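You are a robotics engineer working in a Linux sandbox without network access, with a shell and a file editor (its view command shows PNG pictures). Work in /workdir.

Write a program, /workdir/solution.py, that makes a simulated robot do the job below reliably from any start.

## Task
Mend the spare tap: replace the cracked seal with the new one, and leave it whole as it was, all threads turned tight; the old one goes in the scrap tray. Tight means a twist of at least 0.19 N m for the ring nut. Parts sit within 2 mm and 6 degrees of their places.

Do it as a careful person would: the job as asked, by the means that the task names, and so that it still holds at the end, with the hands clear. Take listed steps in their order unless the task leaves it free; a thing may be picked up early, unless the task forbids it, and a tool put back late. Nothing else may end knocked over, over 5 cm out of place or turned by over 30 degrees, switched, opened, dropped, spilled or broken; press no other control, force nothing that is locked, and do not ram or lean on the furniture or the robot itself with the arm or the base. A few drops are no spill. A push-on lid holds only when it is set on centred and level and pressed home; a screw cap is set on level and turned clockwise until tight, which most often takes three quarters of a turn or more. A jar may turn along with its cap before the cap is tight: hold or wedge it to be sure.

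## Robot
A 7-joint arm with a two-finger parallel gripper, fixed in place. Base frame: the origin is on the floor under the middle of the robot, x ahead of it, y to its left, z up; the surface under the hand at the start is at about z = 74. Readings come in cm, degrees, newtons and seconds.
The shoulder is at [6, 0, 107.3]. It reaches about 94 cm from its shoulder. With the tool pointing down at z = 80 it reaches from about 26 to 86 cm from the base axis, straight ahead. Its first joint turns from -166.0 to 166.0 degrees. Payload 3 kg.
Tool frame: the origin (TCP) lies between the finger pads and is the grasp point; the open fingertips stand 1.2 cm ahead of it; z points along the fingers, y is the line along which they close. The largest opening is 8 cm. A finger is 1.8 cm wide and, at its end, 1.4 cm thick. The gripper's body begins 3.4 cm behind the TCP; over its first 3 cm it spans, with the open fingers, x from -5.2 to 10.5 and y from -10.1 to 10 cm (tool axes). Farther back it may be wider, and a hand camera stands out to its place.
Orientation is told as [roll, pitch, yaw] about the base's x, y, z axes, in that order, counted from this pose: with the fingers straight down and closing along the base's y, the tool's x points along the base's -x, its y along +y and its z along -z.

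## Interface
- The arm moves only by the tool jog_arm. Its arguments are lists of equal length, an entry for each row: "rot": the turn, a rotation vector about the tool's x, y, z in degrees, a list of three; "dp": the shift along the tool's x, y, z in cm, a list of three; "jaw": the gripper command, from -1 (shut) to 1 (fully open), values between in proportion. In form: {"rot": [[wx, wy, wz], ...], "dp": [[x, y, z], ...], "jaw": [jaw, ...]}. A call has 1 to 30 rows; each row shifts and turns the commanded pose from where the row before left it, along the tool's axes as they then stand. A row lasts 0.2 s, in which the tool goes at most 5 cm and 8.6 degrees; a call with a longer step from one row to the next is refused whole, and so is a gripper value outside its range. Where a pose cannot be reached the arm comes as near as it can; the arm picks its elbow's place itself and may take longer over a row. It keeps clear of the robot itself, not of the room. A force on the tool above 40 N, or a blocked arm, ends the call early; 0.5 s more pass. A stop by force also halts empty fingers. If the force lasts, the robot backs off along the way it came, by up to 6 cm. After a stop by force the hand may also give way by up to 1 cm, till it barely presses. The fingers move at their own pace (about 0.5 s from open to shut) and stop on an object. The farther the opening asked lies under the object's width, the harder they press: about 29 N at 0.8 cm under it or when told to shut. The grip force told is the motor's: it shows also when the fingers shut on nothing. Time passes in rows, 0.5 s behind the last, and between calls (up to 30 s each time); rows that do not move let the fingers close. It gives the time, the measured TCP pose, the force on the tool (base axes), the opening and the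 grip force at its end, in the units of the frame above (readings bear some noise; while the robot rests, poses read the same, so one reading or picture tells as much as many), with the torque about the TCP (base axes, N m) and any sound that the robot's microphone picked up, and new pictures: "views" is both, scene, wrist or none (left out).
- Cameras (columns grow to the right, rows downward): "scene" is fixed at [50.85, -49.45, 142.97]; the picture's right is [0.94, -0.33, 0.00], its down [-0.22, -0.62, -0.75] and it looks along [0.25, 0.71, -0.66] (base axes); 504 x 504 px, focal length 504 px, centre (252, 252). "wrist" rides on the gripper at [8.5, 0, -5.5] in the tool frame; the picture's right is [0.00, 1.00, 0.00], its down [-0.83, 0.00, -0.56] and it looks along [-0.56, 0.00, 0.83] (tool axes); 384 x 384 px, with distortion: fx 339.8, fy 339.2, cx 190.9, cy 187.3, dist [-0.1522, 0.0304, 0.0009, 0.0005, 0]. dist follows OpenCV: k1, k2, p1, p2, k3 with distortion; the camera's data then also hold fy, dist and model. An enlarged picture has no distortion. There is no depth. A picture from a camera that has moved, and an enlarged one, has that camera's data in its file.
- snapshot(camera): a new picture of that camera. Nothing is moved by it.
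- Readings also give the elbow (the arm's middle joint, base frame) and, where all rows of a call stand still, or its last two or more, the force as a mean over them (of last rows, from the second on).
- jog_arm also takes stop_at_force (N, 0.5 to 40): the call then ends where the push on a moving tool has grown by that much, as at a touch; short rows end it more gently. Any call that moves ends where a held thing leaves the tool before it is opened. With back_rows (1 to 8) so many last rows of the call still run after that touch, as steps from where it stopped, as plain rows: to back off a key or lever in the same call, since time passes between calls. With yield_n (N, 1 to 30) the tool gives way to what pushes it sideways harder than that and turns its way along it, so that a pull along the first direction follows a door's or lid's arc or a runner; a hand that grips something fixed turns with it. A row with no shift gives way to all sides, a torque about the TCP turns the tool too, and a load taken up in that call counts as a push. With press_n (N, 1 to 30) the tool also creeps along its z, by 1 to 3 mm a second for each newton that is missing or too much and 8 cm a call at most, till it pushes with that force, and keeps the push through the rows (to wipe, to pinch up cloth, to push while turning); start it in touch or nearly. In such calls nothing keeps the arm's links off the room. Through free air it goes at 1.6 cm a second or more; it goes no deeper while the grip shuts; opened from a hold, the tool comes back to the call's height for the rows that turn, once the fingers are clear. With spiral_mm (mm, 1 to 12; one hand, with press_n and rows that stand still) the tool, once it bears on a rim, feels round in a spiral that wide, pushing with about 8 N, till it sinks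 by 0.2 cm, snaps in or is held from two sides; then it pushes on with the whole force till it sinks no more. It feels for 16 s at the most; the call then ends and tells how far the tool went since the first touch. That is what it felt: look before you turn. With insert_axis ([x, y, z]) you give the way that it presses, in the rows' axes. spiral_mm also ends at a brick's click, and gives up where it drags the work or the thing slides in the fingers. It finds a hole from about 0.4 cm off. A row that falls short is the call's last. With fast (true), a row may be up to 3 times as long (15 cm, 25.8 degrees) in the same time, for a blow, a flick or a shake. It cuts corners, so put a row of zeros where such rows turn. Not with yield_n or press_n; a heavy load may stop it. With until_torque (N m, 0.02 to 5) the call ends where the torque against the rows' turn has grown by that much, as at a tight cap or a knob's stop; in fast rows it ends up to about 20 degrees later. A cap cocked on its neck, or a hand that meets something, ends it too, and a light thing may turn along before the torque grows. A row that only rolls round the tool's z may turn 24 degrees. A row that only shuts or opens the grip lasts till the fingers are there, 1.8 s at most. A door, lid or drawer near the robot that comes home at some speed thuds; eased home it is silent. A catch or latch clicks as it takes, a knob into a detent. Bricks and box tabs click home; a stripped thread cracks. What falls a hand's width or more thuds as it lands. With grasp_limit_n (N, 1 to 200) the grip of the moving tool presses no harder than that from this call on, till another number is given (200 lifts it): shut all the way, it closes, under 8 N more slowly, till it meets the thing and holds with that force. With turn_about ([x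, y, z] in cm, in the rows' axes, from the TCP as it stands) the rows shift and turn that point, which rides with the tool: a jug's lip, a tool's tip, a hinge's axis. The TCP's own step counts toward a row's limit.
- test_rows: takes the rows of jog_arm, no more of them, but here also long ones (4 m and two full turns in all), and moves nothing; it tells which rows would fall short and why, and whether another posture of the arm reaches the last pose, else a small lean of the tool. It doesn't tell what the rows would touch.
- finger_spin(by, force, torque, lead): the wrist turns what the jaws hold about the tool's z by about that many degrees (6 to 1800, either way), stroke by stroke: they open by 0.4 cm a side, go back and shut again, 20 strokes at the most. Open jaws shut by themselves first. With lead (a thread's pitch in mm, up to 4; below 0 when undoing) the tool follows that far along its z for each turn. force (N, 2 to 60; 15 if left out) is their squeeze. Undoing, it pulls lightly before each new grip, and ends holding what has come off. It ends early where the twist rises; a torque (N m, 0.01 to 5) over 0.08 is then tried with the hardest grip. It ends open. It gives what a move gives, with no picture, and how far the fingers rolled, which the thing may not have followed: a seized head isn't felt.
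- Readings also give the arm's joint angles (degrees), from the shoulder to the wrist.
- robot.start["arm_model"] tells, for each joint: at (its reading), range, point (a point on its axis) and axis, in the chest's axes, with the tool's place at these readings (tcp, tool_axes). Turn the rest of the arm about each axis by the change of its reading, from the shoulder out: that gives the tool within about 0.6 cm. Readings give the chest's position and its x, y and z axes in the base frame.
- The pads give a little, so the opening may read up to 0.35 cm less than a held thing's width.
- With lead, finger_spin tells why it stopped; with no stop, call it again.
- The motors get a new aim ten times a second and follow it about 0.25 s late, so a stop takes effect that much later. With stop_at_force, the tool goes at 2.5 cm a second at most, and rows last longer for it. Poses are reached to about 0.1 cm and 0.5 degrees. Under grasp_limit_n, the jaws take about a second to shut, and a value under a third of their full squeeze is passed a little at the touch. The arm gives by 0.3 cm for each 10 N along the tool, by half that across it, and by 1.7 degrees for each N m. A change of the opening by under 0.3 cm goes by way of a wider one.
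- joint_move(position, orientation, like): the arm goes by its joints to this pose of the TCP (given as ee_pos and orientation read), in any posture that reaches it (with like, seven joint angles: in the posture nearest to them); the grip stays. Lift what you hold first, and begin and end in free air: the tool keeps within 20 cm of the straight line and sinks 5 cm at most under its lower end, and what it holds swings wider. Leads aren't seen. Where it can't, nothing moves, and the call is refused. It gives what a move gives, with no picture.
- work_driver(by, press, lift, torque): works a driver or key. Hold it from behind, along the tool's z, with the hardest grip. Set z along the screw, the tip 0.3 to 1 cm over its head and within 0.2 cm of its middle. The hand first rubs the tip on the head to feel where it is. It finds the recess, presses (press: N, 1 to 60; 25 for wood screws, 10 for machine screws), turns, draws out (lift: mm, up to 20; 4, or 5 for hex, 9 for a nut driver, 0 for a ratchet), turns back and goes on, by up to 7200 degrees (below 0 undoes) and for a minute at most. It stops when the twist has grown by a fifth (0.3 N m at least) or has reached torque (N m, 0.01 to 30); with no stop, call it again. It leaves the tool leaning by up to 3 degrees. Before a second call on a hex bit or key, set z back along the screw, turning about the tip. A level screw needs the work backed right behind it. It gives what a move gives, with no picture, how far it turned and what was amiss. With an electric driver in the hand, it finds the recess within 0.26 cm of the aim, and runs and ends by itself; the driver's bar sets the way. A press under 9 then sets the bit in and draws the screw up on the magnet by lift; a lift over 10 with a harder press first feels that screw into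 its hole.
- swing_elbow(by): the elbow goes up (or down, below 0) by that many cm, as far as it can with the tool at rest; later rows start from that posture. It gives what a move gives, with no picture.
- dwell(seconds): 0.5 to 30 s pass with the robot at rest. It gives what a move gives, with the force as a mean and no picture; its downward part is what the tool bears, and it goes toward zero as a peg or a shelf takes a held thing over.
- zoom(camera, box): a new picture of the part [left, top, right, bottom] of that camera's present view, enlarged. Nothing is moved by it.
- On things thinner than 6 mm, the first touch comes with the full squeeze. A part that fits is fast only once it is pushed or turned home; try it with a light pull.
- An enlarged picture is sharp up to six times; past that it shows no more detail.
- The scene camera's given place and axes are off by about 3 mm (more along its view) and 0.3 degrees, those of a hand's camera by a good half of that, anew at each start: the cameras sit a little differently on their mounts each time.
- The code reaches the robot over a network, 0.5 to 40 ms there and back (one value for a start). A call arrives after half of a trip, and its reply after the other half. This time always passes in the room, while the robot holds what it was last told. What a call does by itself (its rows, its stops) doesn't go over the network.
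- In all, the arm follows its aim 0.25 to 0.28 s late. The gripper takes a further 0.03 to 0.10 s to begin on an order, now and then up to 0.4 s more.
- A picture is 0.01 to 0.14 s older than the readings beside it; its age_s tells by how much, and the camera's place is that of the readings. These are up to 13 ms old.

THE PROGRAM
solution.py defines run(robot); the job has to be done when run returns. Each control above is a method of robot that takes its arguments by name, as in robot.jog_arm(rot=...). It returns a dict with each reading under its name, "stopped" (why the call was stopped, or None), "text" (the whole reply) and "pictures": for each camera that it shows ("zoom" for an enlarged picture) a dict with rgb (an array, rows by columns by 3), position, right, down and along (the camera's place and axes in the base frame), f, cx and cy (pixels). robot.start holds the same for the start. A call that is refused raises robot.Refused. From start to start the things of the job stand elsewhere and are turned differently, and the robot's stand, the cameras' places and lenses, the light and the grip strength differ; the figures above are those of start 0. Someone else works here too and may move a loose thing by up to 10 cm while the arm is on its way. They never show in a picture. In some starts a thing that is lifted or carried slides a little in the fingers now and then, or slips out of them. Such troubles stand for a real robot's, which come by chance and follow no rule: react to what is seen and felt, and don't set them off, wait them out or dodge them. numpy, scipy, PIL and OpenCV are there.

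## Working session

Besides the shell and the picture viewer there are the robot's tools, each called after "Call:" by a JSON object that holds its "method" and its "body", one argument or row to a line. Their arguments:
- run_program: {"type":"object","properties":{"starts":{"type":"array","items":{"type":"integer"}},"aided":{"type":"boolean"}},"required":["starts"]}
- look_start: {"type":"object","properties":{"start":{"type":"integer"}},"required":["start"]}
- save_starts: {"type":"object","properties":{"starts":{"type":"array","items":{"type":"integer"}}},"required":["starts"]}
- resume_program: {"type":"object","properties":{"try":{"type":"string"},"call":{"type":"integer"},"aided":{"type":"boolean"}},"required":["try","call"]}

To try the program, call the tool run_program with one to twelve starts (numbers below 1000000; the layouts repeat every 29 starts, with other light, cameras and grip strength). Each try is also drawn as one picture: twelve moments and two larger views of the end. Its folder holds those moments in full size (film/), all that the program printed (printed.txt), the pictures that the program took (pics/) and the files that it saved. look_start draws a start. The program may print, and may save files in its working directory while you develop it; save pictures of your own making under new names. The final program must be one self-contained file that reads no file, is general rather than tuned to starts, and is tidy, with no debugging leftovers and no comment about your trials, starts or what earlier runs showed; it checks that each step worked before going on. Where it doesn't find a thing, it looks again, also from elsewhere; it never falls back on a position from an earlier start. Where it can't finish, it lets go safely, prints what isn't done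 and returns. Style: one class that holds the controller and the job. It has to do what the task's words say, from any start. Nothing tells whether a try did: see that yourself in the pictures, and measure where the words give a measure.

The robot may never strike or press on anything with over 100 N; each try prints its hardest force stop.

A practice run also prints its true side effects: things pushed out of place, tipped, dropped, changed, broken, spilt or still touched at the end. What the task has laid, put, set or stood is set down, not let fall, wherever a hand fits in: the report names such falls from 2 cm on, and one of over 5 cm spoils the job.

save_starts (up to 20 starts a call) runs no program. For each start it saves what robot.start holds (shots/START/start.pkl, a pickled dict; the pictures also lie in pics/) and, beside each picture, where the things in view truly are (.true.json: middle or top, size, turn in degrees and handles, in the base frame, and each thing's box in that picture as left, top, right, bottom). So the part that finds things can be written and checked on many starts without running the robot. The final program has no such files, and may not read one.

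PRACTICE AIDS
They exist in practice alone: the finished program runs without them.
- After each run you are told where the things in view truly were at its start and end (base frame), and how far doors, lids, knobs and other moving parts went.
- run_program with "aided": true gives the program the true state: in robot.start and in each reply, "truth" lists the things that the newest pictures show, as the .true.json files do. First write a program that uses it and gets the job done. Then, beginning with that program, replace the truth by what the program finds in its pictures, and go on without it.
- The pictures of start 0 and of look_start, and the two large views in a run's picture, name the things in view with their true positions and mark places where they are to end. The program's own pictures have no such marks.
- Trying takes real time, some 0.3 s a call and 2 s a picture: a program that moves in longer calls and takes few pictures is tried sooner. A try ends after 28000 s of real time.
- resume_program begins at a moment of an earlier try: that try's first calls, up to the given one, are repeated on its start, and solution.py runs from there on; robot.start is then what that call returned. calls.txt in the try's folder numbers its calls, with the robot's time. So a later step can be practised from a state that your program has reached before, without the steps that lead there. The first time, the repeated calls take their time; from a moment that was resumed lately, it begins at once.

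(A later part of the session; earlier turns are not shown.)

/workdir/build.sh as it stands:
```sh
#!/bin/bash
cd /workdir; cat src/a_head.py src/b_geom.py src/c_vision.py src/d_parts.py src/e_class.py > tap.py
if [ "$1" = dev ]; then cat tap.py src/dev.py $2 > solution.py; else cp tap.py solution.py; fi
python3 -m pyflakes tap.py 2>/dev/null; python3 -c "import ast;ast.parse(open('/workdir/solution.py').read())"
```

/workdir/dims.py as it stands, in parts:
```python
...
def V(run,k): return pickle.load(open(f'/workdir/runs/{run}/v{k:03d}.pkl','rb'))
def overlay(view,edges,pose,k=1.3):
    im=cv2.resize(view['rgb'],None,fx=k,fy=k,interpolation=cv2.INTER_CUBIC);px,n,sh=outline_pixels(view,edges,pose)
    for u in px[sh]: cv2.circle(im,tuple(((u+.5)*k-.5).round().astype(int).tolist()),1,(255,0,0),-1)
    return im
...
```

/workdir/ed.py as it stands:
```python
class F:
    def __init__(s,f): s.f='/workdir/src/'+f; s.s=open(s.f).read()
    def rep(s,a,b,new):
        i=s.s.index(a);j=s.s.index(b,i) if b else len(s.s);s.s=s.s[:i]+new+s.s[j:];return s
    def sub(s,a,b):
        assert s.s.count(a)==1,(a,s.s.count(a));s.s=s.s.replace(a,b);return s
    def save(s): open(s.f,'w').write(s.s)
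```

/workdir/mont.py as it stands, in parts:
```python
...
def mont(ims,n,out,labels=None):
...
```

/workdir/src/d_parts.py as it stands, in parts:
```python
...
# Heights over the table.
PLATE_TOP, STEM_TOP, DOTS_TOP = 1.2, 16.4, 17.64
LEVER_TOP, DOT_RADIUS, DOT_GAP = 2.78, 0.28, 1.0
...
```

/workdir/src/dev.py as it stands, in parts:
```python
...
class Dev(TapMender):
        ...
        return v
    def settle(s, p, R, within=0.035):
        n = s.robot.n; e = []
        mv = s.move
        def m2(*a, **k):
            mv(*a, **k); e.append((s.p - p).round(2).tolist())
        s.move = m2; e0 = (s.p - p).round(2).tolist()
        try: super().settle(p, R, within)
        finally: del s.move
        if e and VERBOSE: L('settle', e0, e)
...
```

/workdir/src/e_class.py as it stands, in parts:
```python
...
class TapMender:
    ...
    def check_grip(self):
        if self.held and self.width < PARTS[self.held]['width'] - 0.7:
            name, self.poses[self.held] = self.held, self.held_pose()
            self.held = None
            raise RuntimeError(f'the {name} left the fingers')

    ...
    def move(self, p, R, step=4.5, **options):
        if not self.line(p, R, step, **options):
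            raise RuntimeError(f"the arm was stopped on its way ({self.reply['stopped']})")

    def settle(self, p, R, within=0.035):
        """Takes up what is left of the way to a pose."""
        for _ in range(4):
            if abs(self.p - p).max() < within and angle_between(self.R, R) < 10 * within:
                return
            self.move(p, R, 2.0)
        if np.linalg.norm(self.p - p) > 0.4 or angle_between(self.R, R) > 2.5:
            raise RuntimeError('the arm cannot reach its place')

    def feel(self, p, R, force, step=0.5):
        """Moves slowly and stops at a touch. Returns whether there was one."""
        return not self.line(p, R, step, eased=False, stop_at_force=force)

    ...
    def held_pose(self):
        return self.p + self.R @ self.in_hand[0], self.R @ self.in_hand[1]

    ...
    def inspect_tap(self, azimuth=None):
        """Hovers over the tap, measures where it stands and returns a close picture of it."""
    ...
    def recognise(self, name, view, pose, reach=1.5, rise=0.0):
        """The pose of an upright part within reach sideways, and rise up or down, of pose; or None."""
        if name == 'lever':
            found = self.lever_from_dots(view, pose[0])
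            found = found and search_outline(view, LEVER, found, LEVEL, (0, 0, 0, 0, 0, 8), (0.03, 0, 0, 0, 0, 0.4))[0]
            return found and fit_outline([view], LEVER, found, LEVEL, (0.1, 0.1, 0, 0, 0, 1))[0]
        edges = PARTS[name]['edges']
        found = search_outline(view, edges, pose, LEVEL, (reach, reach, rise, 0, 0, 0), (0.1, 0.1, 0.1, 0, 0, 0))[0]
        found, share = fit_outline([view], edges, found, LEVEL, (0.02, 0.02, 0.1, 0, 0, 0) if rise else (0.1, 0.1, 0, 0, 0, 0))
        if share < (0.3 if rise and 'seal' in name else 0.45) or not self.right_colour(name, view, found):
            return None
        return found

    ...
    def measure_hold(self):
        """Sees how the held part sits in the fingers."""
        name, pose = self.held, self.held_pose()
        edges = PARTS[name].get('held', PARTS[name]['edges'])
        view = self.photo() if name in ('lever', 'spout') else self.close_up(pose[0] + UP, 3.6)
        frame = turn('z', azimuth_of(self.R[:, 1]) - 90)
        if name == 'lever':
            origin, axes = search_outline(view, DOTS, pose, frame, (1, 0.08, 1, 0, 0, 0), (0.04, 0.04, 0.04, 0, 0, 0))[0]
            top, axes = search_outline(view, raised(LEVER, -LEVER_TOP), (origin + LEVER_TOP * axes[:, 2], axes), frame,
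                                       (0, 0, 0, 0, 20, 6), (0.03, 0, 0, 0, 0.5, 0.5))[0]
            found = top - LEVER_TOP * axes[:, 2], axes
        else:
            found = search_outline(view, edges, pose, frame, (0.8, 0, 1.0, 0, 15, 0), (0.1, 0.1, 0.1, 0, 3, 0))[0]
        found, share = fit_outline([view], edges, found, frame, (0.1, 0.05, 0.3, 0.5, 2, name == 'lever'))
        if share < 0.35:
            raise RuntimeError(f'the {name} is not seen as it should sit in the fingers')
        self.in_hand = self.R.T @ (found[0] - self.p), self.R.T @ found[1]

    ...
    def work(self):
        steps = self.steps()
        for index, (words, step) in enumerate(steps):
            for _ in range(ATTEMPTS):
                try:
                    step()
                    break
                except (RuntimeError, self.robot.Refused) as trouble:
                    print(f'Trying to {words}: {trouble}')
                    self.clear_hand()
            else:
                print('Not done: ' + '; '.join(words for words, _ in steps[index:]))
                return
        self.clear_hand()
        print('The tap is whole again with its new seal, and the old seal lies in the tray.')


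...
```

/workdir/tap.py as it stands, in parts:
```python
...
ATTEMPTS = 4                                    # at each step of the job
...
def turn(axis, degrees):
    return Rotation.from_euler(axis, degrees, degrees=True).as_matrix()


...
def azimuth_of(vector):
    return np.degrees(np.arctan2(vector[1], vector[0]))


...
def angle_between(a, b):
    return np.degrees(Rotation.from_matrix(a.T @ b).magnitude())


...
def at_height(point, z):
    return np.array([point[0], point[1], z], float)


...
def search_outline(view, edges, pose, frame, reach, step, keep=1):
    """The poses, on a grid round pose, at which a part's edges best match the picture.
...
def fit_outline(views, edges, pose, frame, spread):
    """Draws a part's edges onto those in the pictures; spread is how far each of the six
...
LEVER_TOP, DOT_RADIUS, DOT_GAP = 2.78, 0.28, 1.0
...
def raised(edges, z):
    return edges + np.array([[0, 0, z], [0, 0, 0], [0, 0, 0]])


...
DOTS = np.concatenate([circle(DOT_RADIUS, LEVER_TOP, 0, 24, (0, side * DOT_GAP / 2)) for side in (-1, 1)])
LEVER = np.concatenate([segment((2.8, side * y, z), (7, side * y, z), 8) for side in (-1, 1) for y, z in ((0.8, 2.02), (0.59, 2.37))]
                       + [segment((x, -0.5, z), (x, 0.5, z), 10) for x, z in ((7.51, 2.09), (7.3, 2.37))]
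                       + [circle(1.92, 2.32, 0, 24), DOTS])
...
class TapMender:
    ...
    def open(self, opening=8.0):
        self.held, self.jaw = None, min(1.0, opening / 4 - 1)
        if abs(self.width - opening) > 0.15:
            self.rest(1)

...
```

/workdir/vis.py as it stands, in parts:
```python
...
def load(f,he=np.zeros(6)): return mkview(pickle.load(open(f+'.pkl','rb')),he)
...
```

View /workdir/runs/020_start1/film.png

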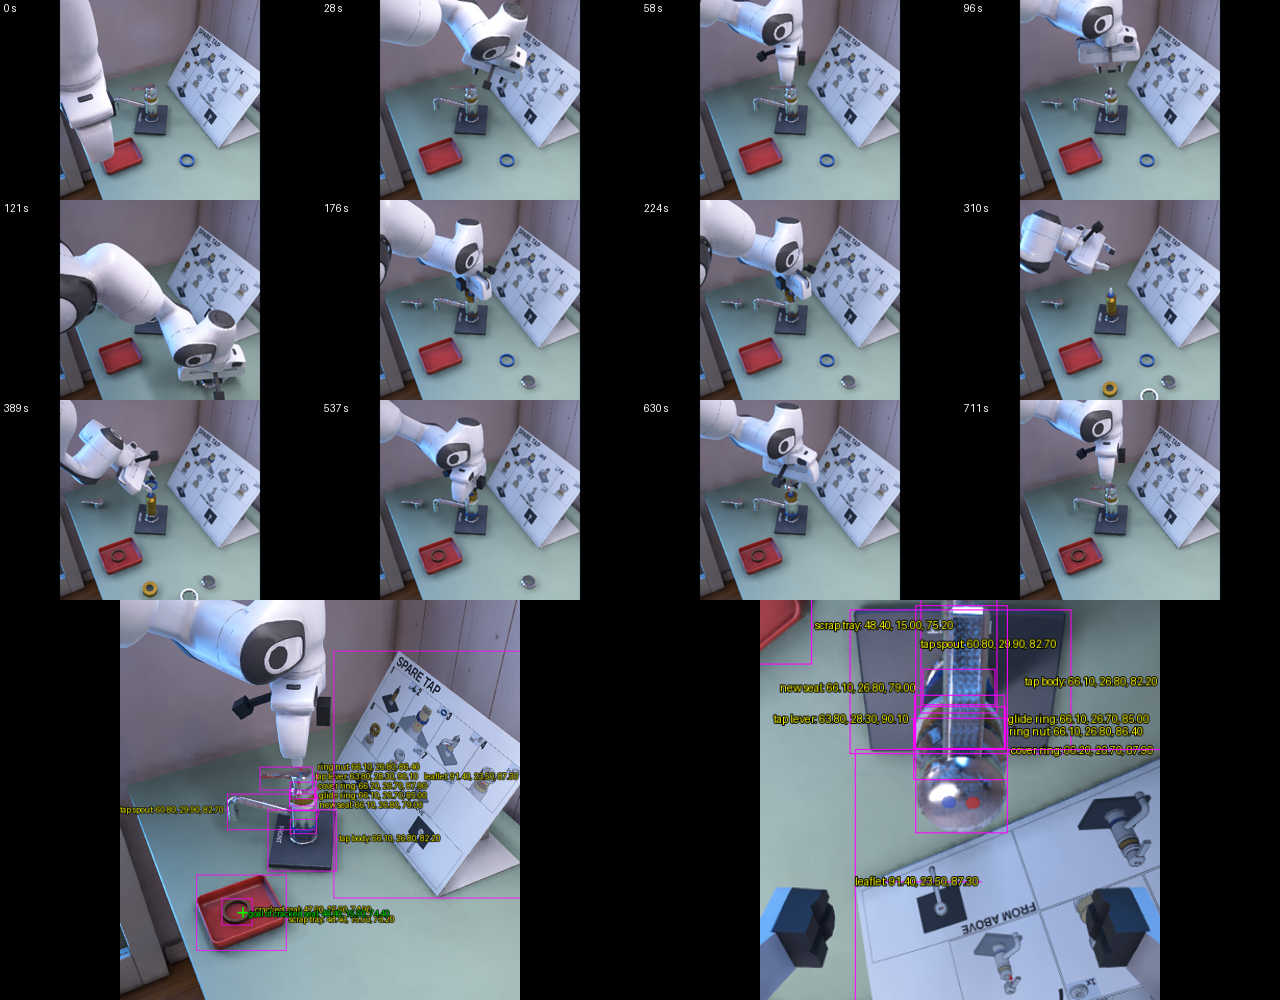

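```bash
cd /workdir && cat mont.py; grep -h -B1 "measure_hold lever" runs/021_start{4,7}/log.txt | cut -c1-200; grep -h "grasp lever" runs/021_start{4,7}/log.txt | cut -c1-200; cat t19.py
```

```text
import pickle,sys,json,numpy as np
from PIL import Image, ImageDraw
def mont(ims,n,out,labels=None):
    w=max(i.shape[1] for i in ims);h=max(i.shape[0] for i in ims)
    r=(len(ims)+n-1)//n
    M=Image.new('RGB',(w*n,h*r))
    d=ImageDraw.Draw(M)
    for k,i in enumerate(ims):
        M.paste(Image.fromarray(i),((k%n)*w,(k//n)*h))
        d.text(((k%n)*w+3,(k//n)*h+3),str(labels[k] if labels else k),fill=(255,255,0))
    M.save(out)
if __name__=='__main__':
    S=[pickle.load(open(f'shots/{s}/start.pkl','rb')) for s in range(20)]
    mont([s['pictures']['scene']['rgb'] for s in S[:9]],3,'tmp/sc0.png')
    mont([s['pictures']['scene']['rgb'] for s in S[9:18]],3,'tmp/sc1.png',list(range(9,18)))
    mont([s['pictures']['wrist']['rgb'] for s in S],5,'tmp/wr0.png')
    for s in range(20):
        t=json.load(open(f'shots/{s}/pics/000_scene.true.json'))['things']
        print(s,S[s]['ee_pos'],S[s]['orientation'],S[s]['pictures']['scene']['position'])
        for x in t: print('   ',x['name'],x.get('centre',x.get('top')),x['size'],x['yaw'],x.get('foot_top_z'))
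  71.1    fit o004 v18 124 [54.66 41.44 80.02] az 143.9 lean 1.2 share 0.70
  71.1   measure_hold lever {} [ 0.03 -0.01  1.57] pitch 1.2 w 3.90 -> [54.66 41.44 80.02] TRUE [52.5, 43.0, 81.3] yaw -127.0 tilt 4 [79.5, 83.0] 
--
 157.6     fit o017 v29 124 [66.35 19.75 92.44] az 143.6 lean 3.8 share 0.72
 157.6    measure_hold lever {} [0.34 0.03 1.55] pitch -3.5 w 3.91 -> [66.35 19.75 92.44] TRUE [64.3, 21.1, 93.8] yaw -126.0 tilt 0 [92.4, 95.2] 
--
  76.5    fit o004 v18 124 [31.26 44.02 79.92] az 170.9 lean 4.3 share 0.75
  76.5   measure_hold lever {} [-0.24  0.02  1.58] pitch 4.4 w 3.93 -> [31.26 44.02 79.92] TRUE [28.3, 44.5, 81.2] yaw -100.0 tilt 3 [79.5, 82.9] 
--
 176.8     fit o017 v29 124 [ 8.83 70.   92.37] az 171.2 lean 2.6 share 0.82
 176.8    measure_hold lever {} [ 0.26 -0.    1.48] pitch -2.8 w 3.90 -> [ 8.83 70.   92.37] TRUE [6.2, 70.4, 93.7] yaw -99.0 tilt 0 [92.3, 95.2] 
  62.6   grasp lever err [0.02 0.02 0.03] F [-0.3, -0.9, 0.6] [ 0.03 -0.    1.63] pitch -0.0 w 3.90 q [20, 27, -2, 108, 2, 46, 54] clear 12.5 
 151.1   grasp lever err [ 0.   -0.02  0.02] F [-0.5, -0.2, -0.1] [0.01 0.   1.62] pitch 0.3 w 3.91 q [44, 44, -4, 104, 6, 32, 75] clear 4.5 
  67.2   grasp lever err [0.04 0.01 0.  ] F [0.6, 0.2, -0.5] [-0.01 -0.    1.6 ] pitch 0.0 w 3.93 q [95, 37, -9, 90, 7, 53, 93] clear 19.5 
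 169.6   grasp lever err [ 0.05  0.02 -0.06] F [-0.6, 0.3, -0.3] [ 0.05 -0.    1.54] pitch -0.1 w 3.90 q [59, 30, 1, 134, -2, 17, 72] clear 3.9 
from dims import *
R='018_start1';ims=[];A=np.array([65.971,26.821,74.]);B=turn('z',149.2)
for k in (21,25,29,35,41):
    v=V(R,k)
    for E in (STEM,CORE):
        p=search_outline(v,E,(A+[.1,-.1,0],B),LEVEL,(.4,.4,0,0,0,0),(.05,.05,0,0,0,0))[0];p,sh=fit_outline([v],E,p,LEVEL,(.2,.2,0,0,0,0));print(k,p[0]-A,'%.2f'%sh,end=' | ')
    print()
for n,k in (('cover',21),('nut',25),('spout',29),('old seal',36),('new seal',47)):
    v=V(R,k);E=PARTS[n]['edges'];s=A+PARTS[n]['seat']*UP
    p=search_outline(v,E,(s+.6*UP,B),LEVEL,(.1,.1,.9,0,0,0),(.1,.1,.1,0,0,0))[0];p,sh=fit_outline([v],E,p,LEVEL,(.1,.1,.1,0,0,0));print(n,p[0]-s,'%.2f'%sh,end=' | ')
    p=search_outline(v,E,(s+.6*UP,B),LEVEL,(0,0,.9,0,0,0),(.1,.1,.1,0,0,0))[0];p,sh=fit_outline([v],E,p,LEVEL,(.02,.02,.1,0,0,0));print(n,p[0]-s,'%.2f'%sh)
for k in (18,22,26,30,38,44):
    v=V(R,k);n=v['held'];E=PARTS[n].get('held',PARTS[n]['edges']);Rt=v['R'];pose=(v['tcp']+Rt@v['in_hand'][0],Rt@v['in_hand'][1]);fr=turn('z',azimuth_of(Rt[:,1])-90)
    p=search_outline(v,E,pose,fr,(.8,0,1,0,15,0),(.1,.1,.1,0,3,0))[0];p,sh=fit_outline([v],E,p,fr,(.1,.05,.3,.5,2,0));h=Rt.T@p[1]
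    print(n,v['in_hand'][0],Rt.T@(p[0]-v['tcp']),'pitch %.1f roll %.1f share %.2f'%(np.degrees(np.arctan2(h[0,2],-h[2,2])),np.degrees(h[1,2]),sh),p[0],v['truth'][{'lever':'tap lever','cover':'cover ring','nut':'ring nut','spout':'tap spout','old seal':'cracked seal'}.get(n,n)].get('tilt'))
    if n in('lever','spout'): ims.append(overlay(v,E,p,2))
mont(ims,2,'tmp/a.png')
```

```bash
cd /workdir && cat > t21.py <<'E'
from dims import *
ims=[]
for R,k in (('021_start4',18),('021_start4',29),('021_start7',29)):
    v=V(R,k); pose=(v['tcp']+v['R']@v['in_hand'][0],v['R']@v['in_hand'][1])
    ims.append(overlay(v,LEVER,pose,1.3))
mont(ims,3,'tmp/a.png')
E
python3 t21.py
```

```text
(no output)
```

View /workdir/tmp/a.png

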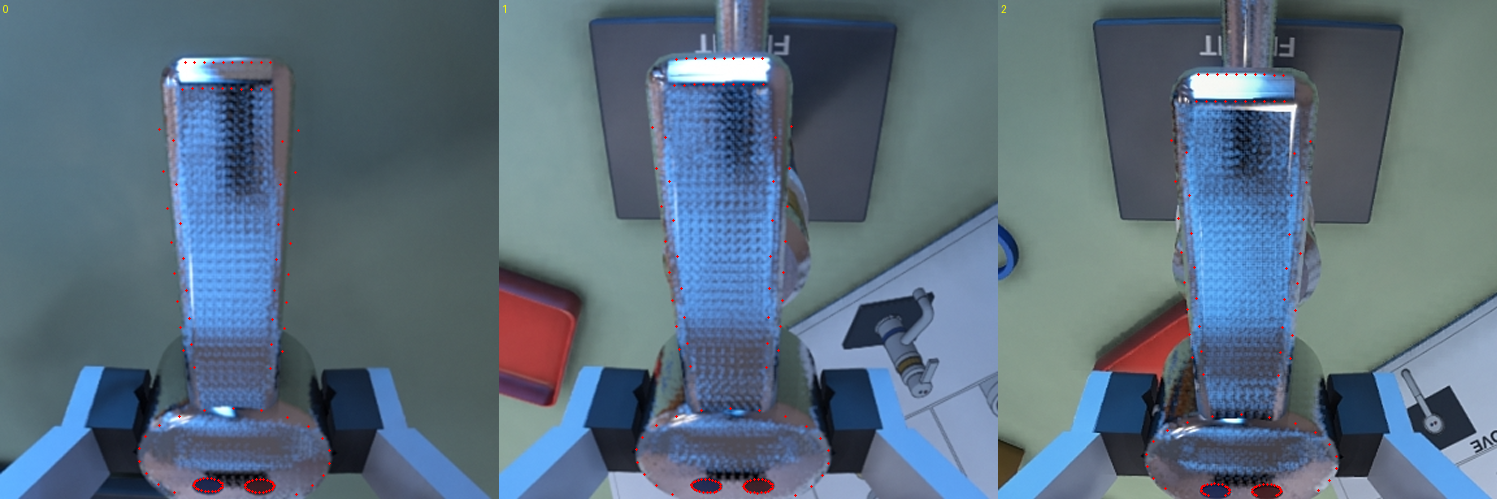

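```bash
cd /workdir && cat > t21.py <<'E'
from dims import *
import glob
for R in sorted(glob.glob('runs/02[01]_start*')):
  for f in sorted(glob.glob(R+'/v*.pkl')):
    v=pickle.load(open(f,'rb'))
    if v['held']!='lever': continue
    pose=(v['tcp']+v['R']@v['in_hand'][0],v['R']@v['in_hand'][1]);Rt=v['R'];frame=turn('z',azimuth_of(Rt[:,1])-90)
    def show(p,sh):
        h=Rt.T@p[1];return '%s p %.1f sh %.2f'%(Rt.T@(p[0]-v['tcp']),np.degrees(np.arctan2(h[0,2],-h[2,2])),sh)
    a=fit_outline([v],LEVER,pose,frame,(.03,.05,.05,.3,.7,1))
    d0=fit_outline([v],DOTS,pose,frame,(.05,.05,.05,0,0,0))
    origin, axes = search_outline(v, DOTS, pose, frame, (1, 0.08, 1, 0, 0, 0), (0.04, 0.04, 0.04, 0, 0, 0))[0]
    top, axes = search_outline(v, raised(LEVER, -LEVER_TOP), (origin + LEVER_TOP * axes[:, 2], axes), frame,(0, 0, 0, 0, 20, 6), (0.03, 0, 0, 0, 0.5, 0.5))[0]
    b=fit_outline([v],LEVER,(top - LEVER_TOP * axes[:, 2], axes),frame,(0.1, 0.05, 0.3, 0.5, 2, 1))
    print(f[5:],'tilt',v['truth']['tap lever'].get('tilt'),show(pose,0),'|',show(*a),'|',show(*b),'| dots %.2f'%d0[1])
E
python3 t21.py
```

```text
020_start1/v018.pkl tilt 4 [-0.026  0.     1.65 ] p -0.1 sh 0.00 | [-0.02   0.023  1.625] p 0.5 sh 0.64 | [-0.088  0.03   1.517] p 6.4 sh 0.59 | dots 0.85
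020_start1/v066.pkl tilt 0 [0.01 0.   1.52] p 0.3 sh 0.00 | [0.011 0.021 1.537] p 0.2 sh 0.65 | [0.068 0.022 1.529] p -0.6 sh 0.76 | dots 0.90
020_start1/v067.pkl tilt 0 [0.073 0.02  1.521] p 0.3 sh 0.00 | [0.047 0.024 1.484] p -0.0 sh 0.67 | [-0.135  0.02   1.614] p -1.8 sh 0.63 | dots 0.85
020_start1/v068.pkl tilt 11 [-0.517  0.045  1.454] p 11.7 sh 0.00 | [-0.527  0.044  1.493] p 11.5 sh 0.63 | [-0.843  0.052  1.825] p 5.7 sh 0.57 | dots 0.69
021_start10/v018.pkl tilt 3 [-0.042 -0.     1.597] p -0.0 sh 0.00 | [-0.024  0.023  1.534] p 0.1 sh 0.68 | [0.06  0.038 1.479] p 0.9 sh 0.63 | dots 0.81
021_start10/v029.pkl tilt 0 [ 0.028 -0.     1.629] p -0.5 sh 0.00 | [ 0.045 -0.002  1.567] p -0.6 sh 0.71 | [ 0.153 -0.003  1.511] p -0.3 sh 0.74 | dots 0.96
021_start3/v018.pkl tilt 3 [ 0.016 -0.     1.63 ] p -0.1 sh 0.00 | [ 0.014 -0.011  1.601] p 0.6 sh 0.65 | [ 0.143 -0.011  1.561] p -0.5 sh 0.62 | dots 0.86
021_start3/v029.pkl tilt 0 [ 0.011 -0.     1.552] p -0.2 sh 0.00 | [ 0.01  -0.001  1.492] p -0.2 sh 0.65 | [ 0.069 -0.001  1.468] p -0.4 sh 0.66 | dots 0.92
021_start4/v018.pkl tilt 4 [0.029 0.    1.629] p -0.0 sh 0.00 | [ 0.039 -0.001  1.576] p 0.9 sh 0.69 | [ 0.024 -0.009  1.574] p 1.2 sh 0.70 | dots 0.81
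021_start4/v029.pkl tilt 0 [ 0.007 -0.     1.622] p 0.3 sh 0.00 | [0.015 0.005 1.623] p 0.4 sh 0.76 | [0.34  0.026 1.552] p -3.6 sh 0.72 | dots 0.92
021_start5/v018.pkl tilt 3 [0.01  0.    1.616] p -0.0 sh 0.00 | [-0.007 -0.013  1.557] p 0.6 sh 0.69 | [-0.082 -0.003  1.471] p 5.3 sh 0.77 | dots 0.83
021_start5/v029.pkl tilt 0 [0.013 0.    1.603] p -0.1 sh 0.00 | [0.033 0.002 1.553] p -0.0 sh 0.77 | [0.288 0.004 1.415] p 0.5 sh 0.78 | dots 0.92
021_start6/v018.pkl tilt 4 [0.07  0.    1.587] p -0.4 sh 0.00 | [ 0.071 -0.021  1.552] p -0.1 sh 0.64 | [-0.059 -0.024  1.473] p 5.8 sh 0.74 | dots 0.83
021_start7/v018.pkl tilt 3 [-0.008  0.     1.601] p -0.0 sh 0.00 | [-0.009  0.021  1.566] p 0.5 sh 0.72 | [0.277 0.037 1.43 ] p 0.6 sh 0.64 | dots 0.88
021_start7/v029.pkl tilt 0 [ 0.051 -0.     1.544] p -0.1 sh 0.00 | [ 0.061 -0.001  1.508] p 0.1 sh 0.69 | [ 0.355 -0.002  1.448] p -3.2 sh 0.81 | dots 0.89
021_start8/v019.pkl tilt 3 [ 0.067 -0.     1.681] p 0.2 sh 0.00 | [ 0.044 -0.035  1.602] p 1.4 sh 0.72 | [ 0.103 -0.042  1.471] p 5.1 sh 0.68 | dots 0.83
021_start8/v030.pkl tilt 0 [ 0.045 -0.     1.641] p -0.3 sh 0.00 | [ 0.023 -0.035  1.623] p 0.1 sh 0.70 | [ 0.378 -0.043  1.513] p -3.2 sh 0.81 | dots 0.96
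021_start9/v018.pkl tilt 3 [0.066 0.    1.628] p 0.0 sh 0.00 | [0.028 0.002 1.575] p 0.9 sh 0.59 | [0.006 0.012 1.435] p 6.9 sh 0.57 | dots 0.90
021_start9/v029.pkl tilt 0 [0.022 0.    1.625] p 0.1 sh 0.00 | [0.011 0.011 1.575] p 0.6 sh 0.72 | [0.201 0.006 1.478] p 0.5 sh 0.74 | dots 0.90
021_start9/v030.pkl tilt 0 [0.202 0.007 1.479] p 0.5 sh 0.00 | [0.203 0.045 1.505] p 0.4 sh 0.68 | [0.125 0.056 1.575] p -0.9 sh 0.67 | dots 0.92
```

```bash
cd /workdir && cat > tmp/e1.py <<'E'
from ed import F
f=F('e_class.py')
f.rep('''    def settle(self, p, R, within=0.035):''','''    def feel(''','''    def settle(self, p, R, within=0.05):
        """Takes up what is left of the way to a pose; the last bit by halves, as the joints stick."""
        for _ in range(5):
            off = p - self.p
            if abs(off).max() < within and angle_between(self.R, R) < 10 * within:
                return
            self.move(p - np.clip(0.4 * off, -0.06, 0.06), R, 2.0)
        if np.linalg.norm(self.p - p) > 0.4 or angle_between(self.R, R) > 2.5:
            raise RuntimeError('the arm cannot reach its place')

''')
f.sub('''            name, self.poses[self.held] = self.held, self.held_pose()
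            self.held = None
            raise''','''            name, (origin, axes) = self.held, self.held_pose()
            self.held, self.poses[name] = None, (at_height(origin, self.table), turn('z', azimuth_of(axes[:, 0])))
            raise''')
f.rep('''        if name == 'lever':
            origin, axes = search_outline(view, DOTS''','''        if share < 0.35:
            raise RuntimeError(f'the {name} is not seen as''','''        spread = 0.1, 0.05, 0.3, 0.5, 2, name == 'lever'
        if name != 'lever':
            found = search_outline(view, edges, pose, frame, (0.8, 0, 1.0, 0, 15, 0), (0.1, 0.1, 0.1, 0, 3, 0))[0]
        elif abs(search_outline(view, DOTS, pose, frame, (0, 0.08, 1, 0, 0, 0), (0.04,) * 6)[0][0][2] - pose[0][2]) < 0.18:
            found, spread = pose, (0.005, 0.05, 0.005, 0.3, 0.1, 1)
        else:
            origin, axes = search_outline(view, DOTS, pose, frame, (1, 0.08, 1, 0, 0, 0), (0.04,) * 6)[0]
            top, axes = search_outline(view, raised(LEVER, -LEVER_TOP), (origin + LEVER_TOP * axes[:, 2], axes), frame,
                                       (0, 0, 0, 0, 20, 6), (0.03, 0, 0, 0, 0.5, 0.5))[0]
            found = top - LEVER_TOP * axes[:, 2], axes
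        found, share = fit_outline([view], edges, found, frame, spread)
''')
f.sub('''            for _ in range(ATTEMPTS):
                try:
                    step()''','''            for attempt in range(ATTEMPTS):
                try:
                    if attempt and index > 1:
                        self.inspect_tap()
                    step()''')
f.save()
F('d_parts.py').sub("1.2, 16.4, 17.64","1.2, 16.4, 17.62").save()
d=F('dev.py').sub("def settle(s, p, R, within=0.035)","def settle(s, p, R, within=0.05)").save()
E
python3 tmp/e1.py 2>&1 || PYTHONPATH=. python3 tmp/e1.py; cat > tmp/x.py <<'E'
VERBOSE=True
E
./build.sh dev tmp/x.py
```

```text
(no output)
```

Call:
{"method": "run_program", "body": {
  "starts": [0,3,4,5,6,7,8,9,10,11,12,13],
  "aided": true
}}

```text
start 0: the program ran to its end; ended at 737 s after 444 calls; force stops 0; side effects: none; picture: runs/023_start0/film.png
truly, at the start (base frame, cm): tap body middle [76.7, 27.7, 82.2], turned -39.0 degrees; new seal middle [69.3, -14.1, 74.5], turned -44.0 degrees; tap spout middle [72.7, 22.9, 82.7], turned -39.0 degrees; glide ring middle [76.6, 27.7, 85.0], turned -39.0 degrees; cover ring middle [76.7, 27.7, 87.9], turned -39.0 degrees; tap lever middle [74.9, 25.6, 90.0], turned -39.0 degrees; ring nut middle [76.7, 27.7, 86.4], turned -39.0 degrees; cracked seal middle [76.7, 27.7, 79.0], turned -39.0 degrees; scrap top [71.7, 8.6, 74.4], turned 107.0 degrees; scrap tray middle [71.7, 8.6, 75.2], turned 107.0 degrees
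truly, at the end (base frame, cm): tap body middle [76.7, 27.7, 82.2], turned -39.0 degrees; new seal middle [76.7, 27.7, 79.0], turned -12.0 degrees; tap spout middle [72.8, 23.0, 82.7], turned -40.0 degrees; glide ring middle [76.7, 27.8, 85.0], turned -40.0 degrees; cover ring middle [76.7, 27.7, 87.9], turned -39.0 degrees; tap lever middle [74.9, 25.6, 90.0], turned -39.0 degrees; ring nut middle [76.7, 27.7, 86.4], turned -88.0 degrees; cracked seal middle [71.2, 9.0, 74.9], turned -52.0 degrees; scrap top [71.8, 8.6, 74.4], turned 107.0 degrees; scrap tray middle [71.8, 8.6, 75.2], turned 107.0 degrees; leaflet middle [103.9, 10.2, 87.3], turned -93.0 degrees
Trying to fit the new seal: the new seal stands proud of its seat
The tap is whole again with its new seal, and the old seal lies in the tray.

start 3: the program ran to its end; ended at 678 s after 426 calls; force stops 0; side effects: none; picture: runs/023_start3/film.png
truly, at the start (base frame, cm): tap body middle [64.4, 17.5, 82.2], turned -24.0 degrees; new seal middle [45.5, -3.1, 74.5], turned 83.0 degrees; tap spout middle [61.9, 11.9, 82.7], turned -24.0 degrees; glide ring middle [64.4, 17.5, 85.0], turned -24.0 degrees; cover ring middle [64.4, 17.5, 87.9], turned -24.0 degrees; tap lever middle [63.3, 15.0, 90.0], turned -24.0 degrees; ring nut middle [64.4, 17.5, 86.4], turned -24.0 degrees; cracked seal middle [64.4, 17.5, 79.0], turned -24.0 degrees; scrap top [67.4, -0.6, 74.4], turned -167.0 degrees; scrap tray middle [67.4, -0.6, 75.2], turned -167.0 degrees; soap bottle middle [55.0, -39.0, 79.4], turned -90.0 degrees
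truly, at the end (base frame, cm): tap body middle [64.4, 17.6, 82.2], turned -24.0 degrees; new seal middle [64.4, 17.6, 79.0], turned 125.0 degrees; tap spout middle [61.9, 12.0, 82.7], turned -25.0 degrees; glide ring middle [64.5, 17.6, 85.0], turned -25.0 degrees; cover ring middle [64.4, 17.5, 87.9], turned -24.0 degrees; tap lever middle [63.3, 15.0, 90.0], turned -24.0 degrees; ring nut middle [64.4, 17.6, 86.4], turned 2.0 degrees; cracked seal middle [67.9, -0.9, 74.9], turned -17.0 degrees; scrap top [67.4, -0.6, 74.4], turned -167.0 degrees; leaflet middle [88.5, 15.0, 87.3], turned -96.0 degrees; scrap tray middle [67.4, -0.6, 75.2], turned -167.0 degrees
Trying to take off the spout: the spout left the fingers
The tap is whole again with its new seal, and the old seal lies in the tray.

start 4: the program ran to its end; ended at 634 s after 389 calls; force stops 0; side effects: none; picture: runs/023_start4/film.png
truly, at the start (base frame, cm): tap body middle [66.6, 19.5, 82.2], turned -127.0 degrees; new seal middle [55.2, -0.2, 74.5], turned 50.0 degrees; tap spout middle [61.6, 23.2, 82.7], turned -127.0 degrees; glide ring middle [66.5, 19.5, 85.0], turned -127.0 degrees; cover ring middle [66.6, 19.5, 87.9], turned -127.0 degrees; tap lever middle [64.4, 21.1, 90.0], turned -127.0 degrees; ring nut middle [66.6, 19.5, 86.4], turned -127.0 degrees; cracked seal middle [66.6, 19.5, 79.0], turned -127.0 degrees; scrap top [68.8, -6.2, 74.4], turned -59.0 degrees
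truly, at the end (base frame, cm): tap body middle [66.6, 19.5, 82.2], turned -127.0 degrees; new seal middle [66.6, 19.4, 79.0], turned 58.0 degrees; tap spout middle [61.7, 23.1, 82.7], turned -127.0 degrees; glide ring middle [66.6, 19.4, 85.0], turned -127.0 degrees; cover ring middle [66.6, 19.5, 87.9], turned -127.0 degrees; tap lever middle [64.4, 21.1, 90.0], turned -127.0 degrees; ring nut middle [66.6, 19.5, 86.4], turned -132.0 degrees; cracked seal middle [68.2, -5.6, 74.9], turned -132.0 degrees; scrap top [68.9, -6.2, 74.4], turned -59.0 degrees; leaflet middle [91.8, 10.5, 87.3], turned -86.0 degrees; scrap tray middle [68.9, -6.2, 75.2], turned -59.0 degrees
The tap is whole again with its new seal, and the old seal lies in the tray.

start 5: the program ran to its end; ended at 649 s after 389 calls; force stops 0; side effects: none; picture: runs/023_start5/film.png
truly, at the start (base frame, cm): tap body middle [68.1, 20.6, 82.2], turned -145.0 degrees; new seal middle [51.6, 1.3, 74.5], turned 147.0 degrees; tap spout middle [64.5, 25.6, 82.7], turned -145.0 degrees; glide ring middle [68.1, 20.6, 85.0], turned -145.0 degrees; cover ring middle [68.1, 20.6, 87.9], turned -145.0 degrees; tap lever middle [66.5, 22.8, 90.0], turned -145.0 degrees; ring nut middle [68.1, 20.6, 86.4], turned -145.0 degrees; cracked seal middle [68.1, 20.6, 79.0], turned -145.0 degrees; scrap top [64.9, -6.2, 74.4], turned -117.0 degrees
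truly, at the end (base frame, cm): tap body middle [68.1, 20.5, 82.2], turned -145.0 degrees; new seal middle [68.2, 20.5, 79.0], turned 165.0 degrees; tap spout middle [64.5, 25.5, 82.7], turned -145.0 degrees; glide ring middle [68.1, 20.5, 85.0], turned -145.0 degrees; cover ring middle [68.2, 20.5, 87.9], turned -145.0 degrees; tap lever middle [66.5, 22.8, 90.0], turned -145.0 degrees; ring nut middle [68.1, 20.5, 86.4], turned 180.0 degrees; cracked seal middle [64.4, -5.6, 74.9], turned -153.0 degrees; scrap top [64.9, -6.2, 74.4], turned -117.0 degrees; leaflet middle [97.3, 17.5, 87.3], turned -83.0 degrees; scrap tray middle [64.9, -6.2, 75.2], turned -117.0 degrees
Trying to take off the lever: the lever is not seen as it should sit in the fingers
The tap is whole again with its new seal, and the old seal lies in the tray.

start 6: the program ran to its end; ended at 611 s after 372 calls; force stops 0; side effects: none; picture: runs/023_start6/film.png
truly, at the start (base frame, cm): tap body middle [76.6, 3.6, 82.2], turned -122.0 degrees; new seal middle [57.7, 11.7, 74.5], turned 100.0 degrees; tap spout middle [71.4, 7.0, 82.7], turned -122.0 degrees; glide ring middle [76.6, 3.7, 85.0], turned -122.0 degrees; cover ring middle [76.6, 3.6, 87.9], turned -122.0 degrees; tap lever middle [74.3, 5.1, 90.0], turned -122.0 degrees; ring nut middle [76.6, 3.6, 86.4], turned -122.0 degrees; cracked seal middle [76.6, 3.6, 79.0], turned -122.0 degrees; scrap top [71.2, -21.3, 74.4], turned -69.0 degrees
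truly, at the end (base frame, cm): tap body middle [76.7, 3.6, 82.2], turned -122.0 degrees; new seal middle [76.6, 3.6, 79.0], turned 72.0 degrees; tap spout middle [71.5, 7.0, 82.7], turned -124.0 degrees; glide ring middle [76.7, 3.6, 85.0], turned -123.0 degrees; cover ring middle [76.7, 3.6, 87.9], turned -122.0 degrees; tap lever middle [74.3, 5.1, 90.0], turned -122.0 degrees; ring nut middle [76.7, 3.6, 86.4], turned -138.0 degrees; cracked seal middle [70.9, -20.6, 74.9], turned -126.0 degrees; scrap top [71.2, -21.3, 74.4], turned -69.0 degrees; leaflet middle [99.9, -3.6, 87.3], turned -95.0 degrees; scrap tray middle [71.2, -21.3, 75.2], turned -69.0 degrees
The tap is whole again with its new seal, and the old seal lies in the tray.

start 7: the program ran to its end; ended at 658 s after 413 calls; force stops 0; side effects: none; picture: runs/023_start7/film.png
truly, at the start (base frame, cm): tap body middle [9.0, 69.9, 82.2], turned -100.0 degrees; new seal middle [14.8, 49.7, 74.5], turned 22.0 degrees; tap spout middle [2.9, 71.0, 82.7], turned -100.0 degrees; glide ring middle [8.9, 70.0, 85.0], turned -100.0 degrees; cover ring middle [9.0, 69.9, 87.9], turned -100.0 degrees; tap lever middle [6.3, 70.4, 90.0], turned -100.0 degrees; ring nut middle [9.0, 69.9, 86.4], turned -100.0 degrees; cracked seal middle [9.0, 69.9, 79.0], turned -100.0 degrees; scrap top [28.8, 61.8, 74.4], turned -57.0 degrees
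truly, at the end (base frame, cm): tap body middle [9.0, 69.9, 82.2], turned -100.0 degrees; new seal middle [9.0, 69.9, 79.0], turned 16.0 degrees; tap spout middle [3.0, 71.0, 82.7], turned -101.0 degrees; glide ring middle [9.0, 69.9, 85.0], turned -101.0 degrees; cover ring middle [9.0, 69.9, 87.9], turned -100.0 degrees; tap lever middle [6.3, 70.4, 90.0], turned -100.0 degrees; ring nut middle [9.0, 69.9, 86.4], turned -66.0 degrees; cracked seal middle [28.3, 61.6, 74.9], turned -101.0 degrees; scrap top [28.8, 61.8, 74.4], turned -57.0 degrees; scrap tray middle [28.8, 61.8, 75.2], turned -57.0 degrees; leaflet middle [32.1, 93.4, 87.3], turned -53.0 degrees
The tap is whole again with its new seal, and the old seal lies in the tray.

start 8: the program ran to its end; ended at 684 s after 426 calls; force stops 0; side effects: none; picture: runs/023_start8/film.png
truly, at the start (base frame, cm): tap body middle [52.7, 45.8, 82.2], turned -101.0 degrees; new seal middle [41.5, 25.6, 74.5], turned 12.0 degrees; tap spout middle [46.7, 47.0, 82.7], turned -101.0 degrees; glide ring middle [52.7, 45.8, 85.0], turned -101.0 degrees; cover ring middle [52.7, 45.8, 87.9], turned -101.0 degrees; tap lever middle [50.0, 46.4, 90.0], turned -101.0 degrees; ring nut middle [52.7, 45.8, 86.4], turned -101.0 degrees; cracked seal middle [52.7, 45.8, 79.0], turned -101.0 degrees; scrap top [56.9, 18.1, 74.4], turned -93.0 degrees; scrap tray middle [56.9, 18.1, 75.2], turned -93.0 degrees
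truly, at the end (base frame, cm): tap body middle [52.7, 45.8, 82.2], turned -101.0 degrees; new seal middle [52.8, 45.7, 79.0], turned 16.0 degrees; tap spout middle [46.7, 47.1, 82.7], turned -103.0 degrees; glide ring middle [52.7, 45.7, 85.0], turned -103.0 degrees; cover ring middle [52.7, 45.7, 87.9], turned -102.0 degrees; tap lever middle [50.0, 46.3, 90.0], turned -101.0 degrees; ring nut middle [52.7, 45.8, 86.4], turned -93.0 degrees; cracked seal middle [56.1, 18.3, 74.9], turned -95.0 degrees; scrap top [56.9, 18.2, 74.4], turned -93.0 degrees; leaflet middle [79.1, 44.1, 87.3], turned -105.0 degrees; scrap tray middle [56.9, 18.2, 75.2], turned -93.0 degrees
The tap is whole again with its new seal, and the old seal lies in the tray.

start 9: the program ran to its end; ended at 1010 s after 641 calls; force stops 0; side effects: none; picture: runs/023_start9/film.png
truly, at the start (base frame, cm): tap body middle [66.9, 21.6, 82.2], turned -72.0 degrees; new seal middle [50.2, 6.6, 74.5], turned -101.0 degrees; tap spout middle [61.0, 19.7, 82.7], turned -72.0 degrees; glide ring middle [66.8, 21.6, 85.0], turned -72.0 degrees; cover ring middle [66.9, 21.6, 87.9], turned -72.0 degrees; tap lever middle [64.2, 20.8, 90.0], turned -72.0 degrees; ring nut middle [66.9, 21.6, 86.4], turned -72.0 degrees; cracked seal middle [66.9, 21.6, 79.0], turned -72.0 degrees; scrap top [66.8, -4.0, 74.4], turned -126.0 degrees
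truly, at the end (base frame, cm): tap body middle [66.9, 21.6, 82.2], turned -72.0 degrees; new seal middle [66.9, 21.6, 79.0], turned 152.0 degrees; tap spout middle [61.0, 19.8, 82.7], turned -73.0 degrees; glide ring middle [66.9, 21.6, 85.0], turned -73.0 degrees; cover ring middle [54.9, 47.6, 74.7], turned -72.0 degrees; tap lever middle [54.2, 36.8, 75.4], turned -72.0 degrees; ring nut middle [66.9, 21.6, 86.4], turned -75.0 degrees; cracked seal middle [66.2, -3.6, 74.9], turned -64.0 degrees; scrap top [66.8, -4.0, 74.4], turned -126.0 degrees; leaflet middle [93.4, 16.6, 87.3], turned -96.0 degrees; scrap tray middle [66.8, -4.0, 75.2], turned -126.0 degrees
Trying to take off the lever: the lever is not seen as it should sit in the fingers
While emptying the hand: the lever is not seen as it should sit in the fingers
Trying to take off the spout: the spout was not found again
Trying to take off the spout: the spout was not found again
Trying to take off the spout: the spout was not found again
Trying to put back the spout: the spout is not seen on the tap
Trying to put back the nut: the nut is not seen on the tap
Trying to put back the nut: the tap is not to be seen
Trying to put back the nut: the tap is not to be seen
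Trying to put back the nut: the tap is not to be seen
Not done: put back the nut; put back the cover; put back the lever

start 10: the program ran to its end; ended at 710 s after 440 calls; force stops 0; side effects: none; picture: runs/023_start10/film.png
truly, at the start (base frame, cm): tap body middle [71.8, 10.5, 82.2], turned -61.0 degrees; new seal middle [55.6, -10.6, 74.5], turned 96.0 degrees; tap spout middle [66.3, 7.5, 82.7], turned -61.0 degrees; glide ring middle [71.7, 10.5, 85.0], turned -61.0 degrees; cover ring middle [71.8, 10.5, 87.9], turned -61.0 degrees; tap lever middle [69.3, 9.2, 90.0], turned -61.0 degrees; ring nut middle [71.8, 10.5, 86.4], turned -61.0 degrees; cracked seal middle [71.8, 10.5, 79.0], turned -61.0 degrees; scrap top [69.6, -13.0, 74.4], turned 15.0 degrees
truly, at the end (base frame, cm): tap body middle [71.8, 10.5, 82.2], turned -62.0 degrees; new seal middle [71.8, 10.4, 79.0], turned 7.0 degrees; tap spout middle [66.4, 7.7, 82.7], turned -63.0 degrees; glide ring middle [71.8, 10.5, 85.0], turned -63.0 degrees; cover ring middle [71.8, 10.6, 87.9], turned -42.0 degrees; tap lever middle [69.4, 9.1, 90.0], turned -62.0 degrees; ring nut middle [71.8, 10.5, 86.4], turned 76.0 degrees; cracked seal middle [69.2, -12.3, 74.9], turned -67.0 degrees; scrap top [69.7, -13.0, 74.4], turned 15.0 degrees; leaflet middle [96.3, 8.6, 87.3], turned -79.0 degrees; scrap tray middle [69.7, -13.0, 75.2], turned 15.0 degrees
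Trying to fit the new seal: the arm cannot reach its place
The tap is whole again with its new seal, and the old seal lies in the tray.

start 11: the program ran to its end; ended at 198 s after 192 calls; force stops 0; side effects: none; picture: runs/023_start11/film.png
truly, at the start (base frame, cm): tap body middle [16.8, 66.2, 82.2], turned -104.0 degrees; new seal middle [28.7, 51.5, 74.5], turned 141.0 degrees; tap spout middle [10.7, 67.6, 82.7], turned -104.0 degrees; glide ring middle [16.7, 66.2, 85.0], turned -104.0 degrees; cover ring middle [16.7, 66.2, 87.9], turned -104.0 degrees; tap lever middle [14.0, 66.8, 90.0], turned -104.0 degrees; ring nut middle [16.7, 66.2, 86.4], turned -104.0 degrees; cracked seal middle [16.7, 66.2, 79.0], turned -104.0 degrees; scrap top [41.1, 60.5, 74.4], turned -34.0 degrees
truly, at the end (base frame, cm): tap body middle [16.8, 66.2, 82.2], turned -104.0 degrees; new seal middle [28.7, 51.5, 74.5], turned 141.0 degrees; tap spout middle [10.7, 67.6, 82.7], turned -104.0 degrees; glide ring middle [16.7, 66.2, 85.0], turned -104.0 degrees; cover ring middle [16.7, 66.2, 87.9], turned -104.0 degrees; tap lever middle [14.0, 66.8, 90.0], turned -104.0 degrees; ring nut middle [16.7, 66.2, 86.4], turned -104.0 degrees; cracked seal middle [16.7, 66.2, 79.0], turned -104.0 degrees; scrap top [41.1, 60.5, 74.4], turned -34.0 degrees; soap bottle middle [48.8, 36.1, 79.4], turned -45.0 degrees; scrap tray middle [41.1, 60.5, 75.2], turned -34.0 degrees; pump barrel middle [66.8, 37.8, 81.4], turned -45.0 degrees; pump spring middle [58.9, 37.3, 76.7], turned -45.0 degrees; pump piston middle [63.1, 41.5, 77.5], turned -45.0 degrees; sponge fin middle [62.0, 33.0, 79.9], turned -45.0 degrees; pump collar middle [44.5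, 27.6, 75.4], turned -45.0 degrees
Trying to take off the lever: the lever is not to be seen
Trying to take off the lever: the lever is not to be seen
Trying to take off the lever: the lever is not to be seen
Trying to take off the lever: the lever is not to be seen
Not done: take off the lever; take off the cover; take off the nut; take off the spout; put the old seal in the tray; fit the new seal; put back the spout; put back the nut; put back the cover; put back the lever

start 12: the program ran to its end; ended at 667 s after 413 calls; force stops 0; side effects: none; picture: runs/023_start12/film.png
truly, at the start (base frame, cm): tap body middle [70.2, 22.4, 82.2], turned -51.0 degrees; new seal middle [51.5, -0.4, 74.5], turned -95.0 degrees; tap spout middle [65.4, 18.5, 82.7], turned -51.0 degrees; glide ring middle [70.2, 22.4, 85.0], turned -51.0 degrees; cover ring middle [70.2, 22.4, 87.9], turned -51.0 degrees; tap lever middle [68.0, 20.7, 90.0], turned -51.0 degrees; ring nut middle [70.2, 22.4, 86.4], turned -51.0 degrees; cracked seal middle [70.2, 22.4, 79.0], turned -51.0 degrees; scrap top [70.2, -4.2, 74.4], turned -36.0 degrees; scrap tray middle [70.2, -4.2, 75.2], turned -36.0 degrees
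truly, at the end (base frame, cm): tap body middle [70.2, 22.4, 82.2], turned -51.0 degrees; new seal middle [70.2, 22.4, 79.0], turned -75.0 degrees; tap spout middle [65.4, 18.6, 82.7], turned -52.0 degrees; glide ring middle [70.3, 22.4, 85.0], turned -53.0 degrees; cover ring middle [70.2, 22.4, 87.9], turned -45.0 degrees; tap lever middle [68.1, 20.7, 90.0], turned -51.0 degrees; ring nut middle [70.2, 22.4, 86.4], turned -179.0 degrees; cracked seal middle [69.7, -3.7, 74.9], turned -59.0 degrees; scrap top [70.2, -4.2, 74.4], turned -36.0 degrees; leaflet middle [95.8, 8.7, 87.3], turned -83.0 degrees; scrap tray middle [70.2, -4.2, 75.2], turned -36.0 degrees
Trying to put back the cover: the fingers shut to 0.0 cm instead of on the cover
The tap is whole again with its new seal, and the old seal lies in the tray.

start 13: the program ran to its end; ended at 464 s after 306 calls; force stops 2, the hardest at 40 N; side effects: none; picture: runs/023_start13/film.png
truly, at the start (base frame, cm): tap body middle [71.4, 12.5, 82.2], turned -97.0 degrees; new seal middle [50.0, -1.1, 74.5], turned -116.0 degrees; tap spout middle [65.3, 13.3, 82.7], turned -97.0 degrees; glide ring middle [71.4, 12.5, 85.0], turned -97.0 degrees; cover ring middle [71.4, 12.5, 87.9], turned -97.0 degrees; tap lever middle [68.7, 12.8, 90.0], turned -97.0 degrees; ring nut middle [71.4, 12.5, 86.4], turned -97.0 degrees; cracked seal middle [71.4, 12.5, 79.0], turned -97.0 degrees; scrap top [68.2, -9.1, 74.4], turned -118.0 degrees; soap bottle middle [60.0, -39.0, 79.4], turned -90.0 degrees; pump collar middle [51.0, -42.0, 75.4], turned -90.0 degrees; scrap tray middle [68.2, -9.1, 75.2], turned -118.0 degrees
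truly, at the end (base frame, cm): tap body middle [71.4, 12.5, 82.2], turned -97.0 degrees; new seal middle [50.0, -1.1, 74.5], turned -116.0 degrees; tap spout middle [65.3, 13.3, 82.6], turned -97.0 degrees; glide ring middle [71.4, 12.5, 85.1], turned -97.0 degrees; cover ring middle [51.4, 24.4, 74.7], turned -77.0 degrees; tap lever middle [63.1, 30.8, 75.4], turned -96.0 degrees; ring nut middle [53.4, -13.6, 74.8], turned 144.0 degrees; cracked seal middle [71.5, 12.5, 79.0], turned -97.0 degrees; scrap top [68.2, -9.1, 74.4], turned -118.0 degrees; leaflet middle [95.8, 4.7, 87.3], turned -100.0 degrees; scrap tray middle [68.2, -9.1, 75.2], turned -118.0 degrees
Trying to take off the spout: the spout was not found again
Trying to take off the spout: the arm was stopped on its way (stopped in row 7: the force on the tool passed its limit at 40 N (the readings are from after the stop); the commanded pose is now the measured one)
Trying to take off the spout: the arm was stopped on its way (stopped in row 5: the force on the tool passed its limit at 40 N (the readings are from after the stop); the commanded pose is now the measured one)
Trying to take off the spout: the spout was not found again
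Not done: take off the spout; put the old seal in the tray; fit the new seal; put back the spout; put back the nut; put back the cover; put back the lever
```

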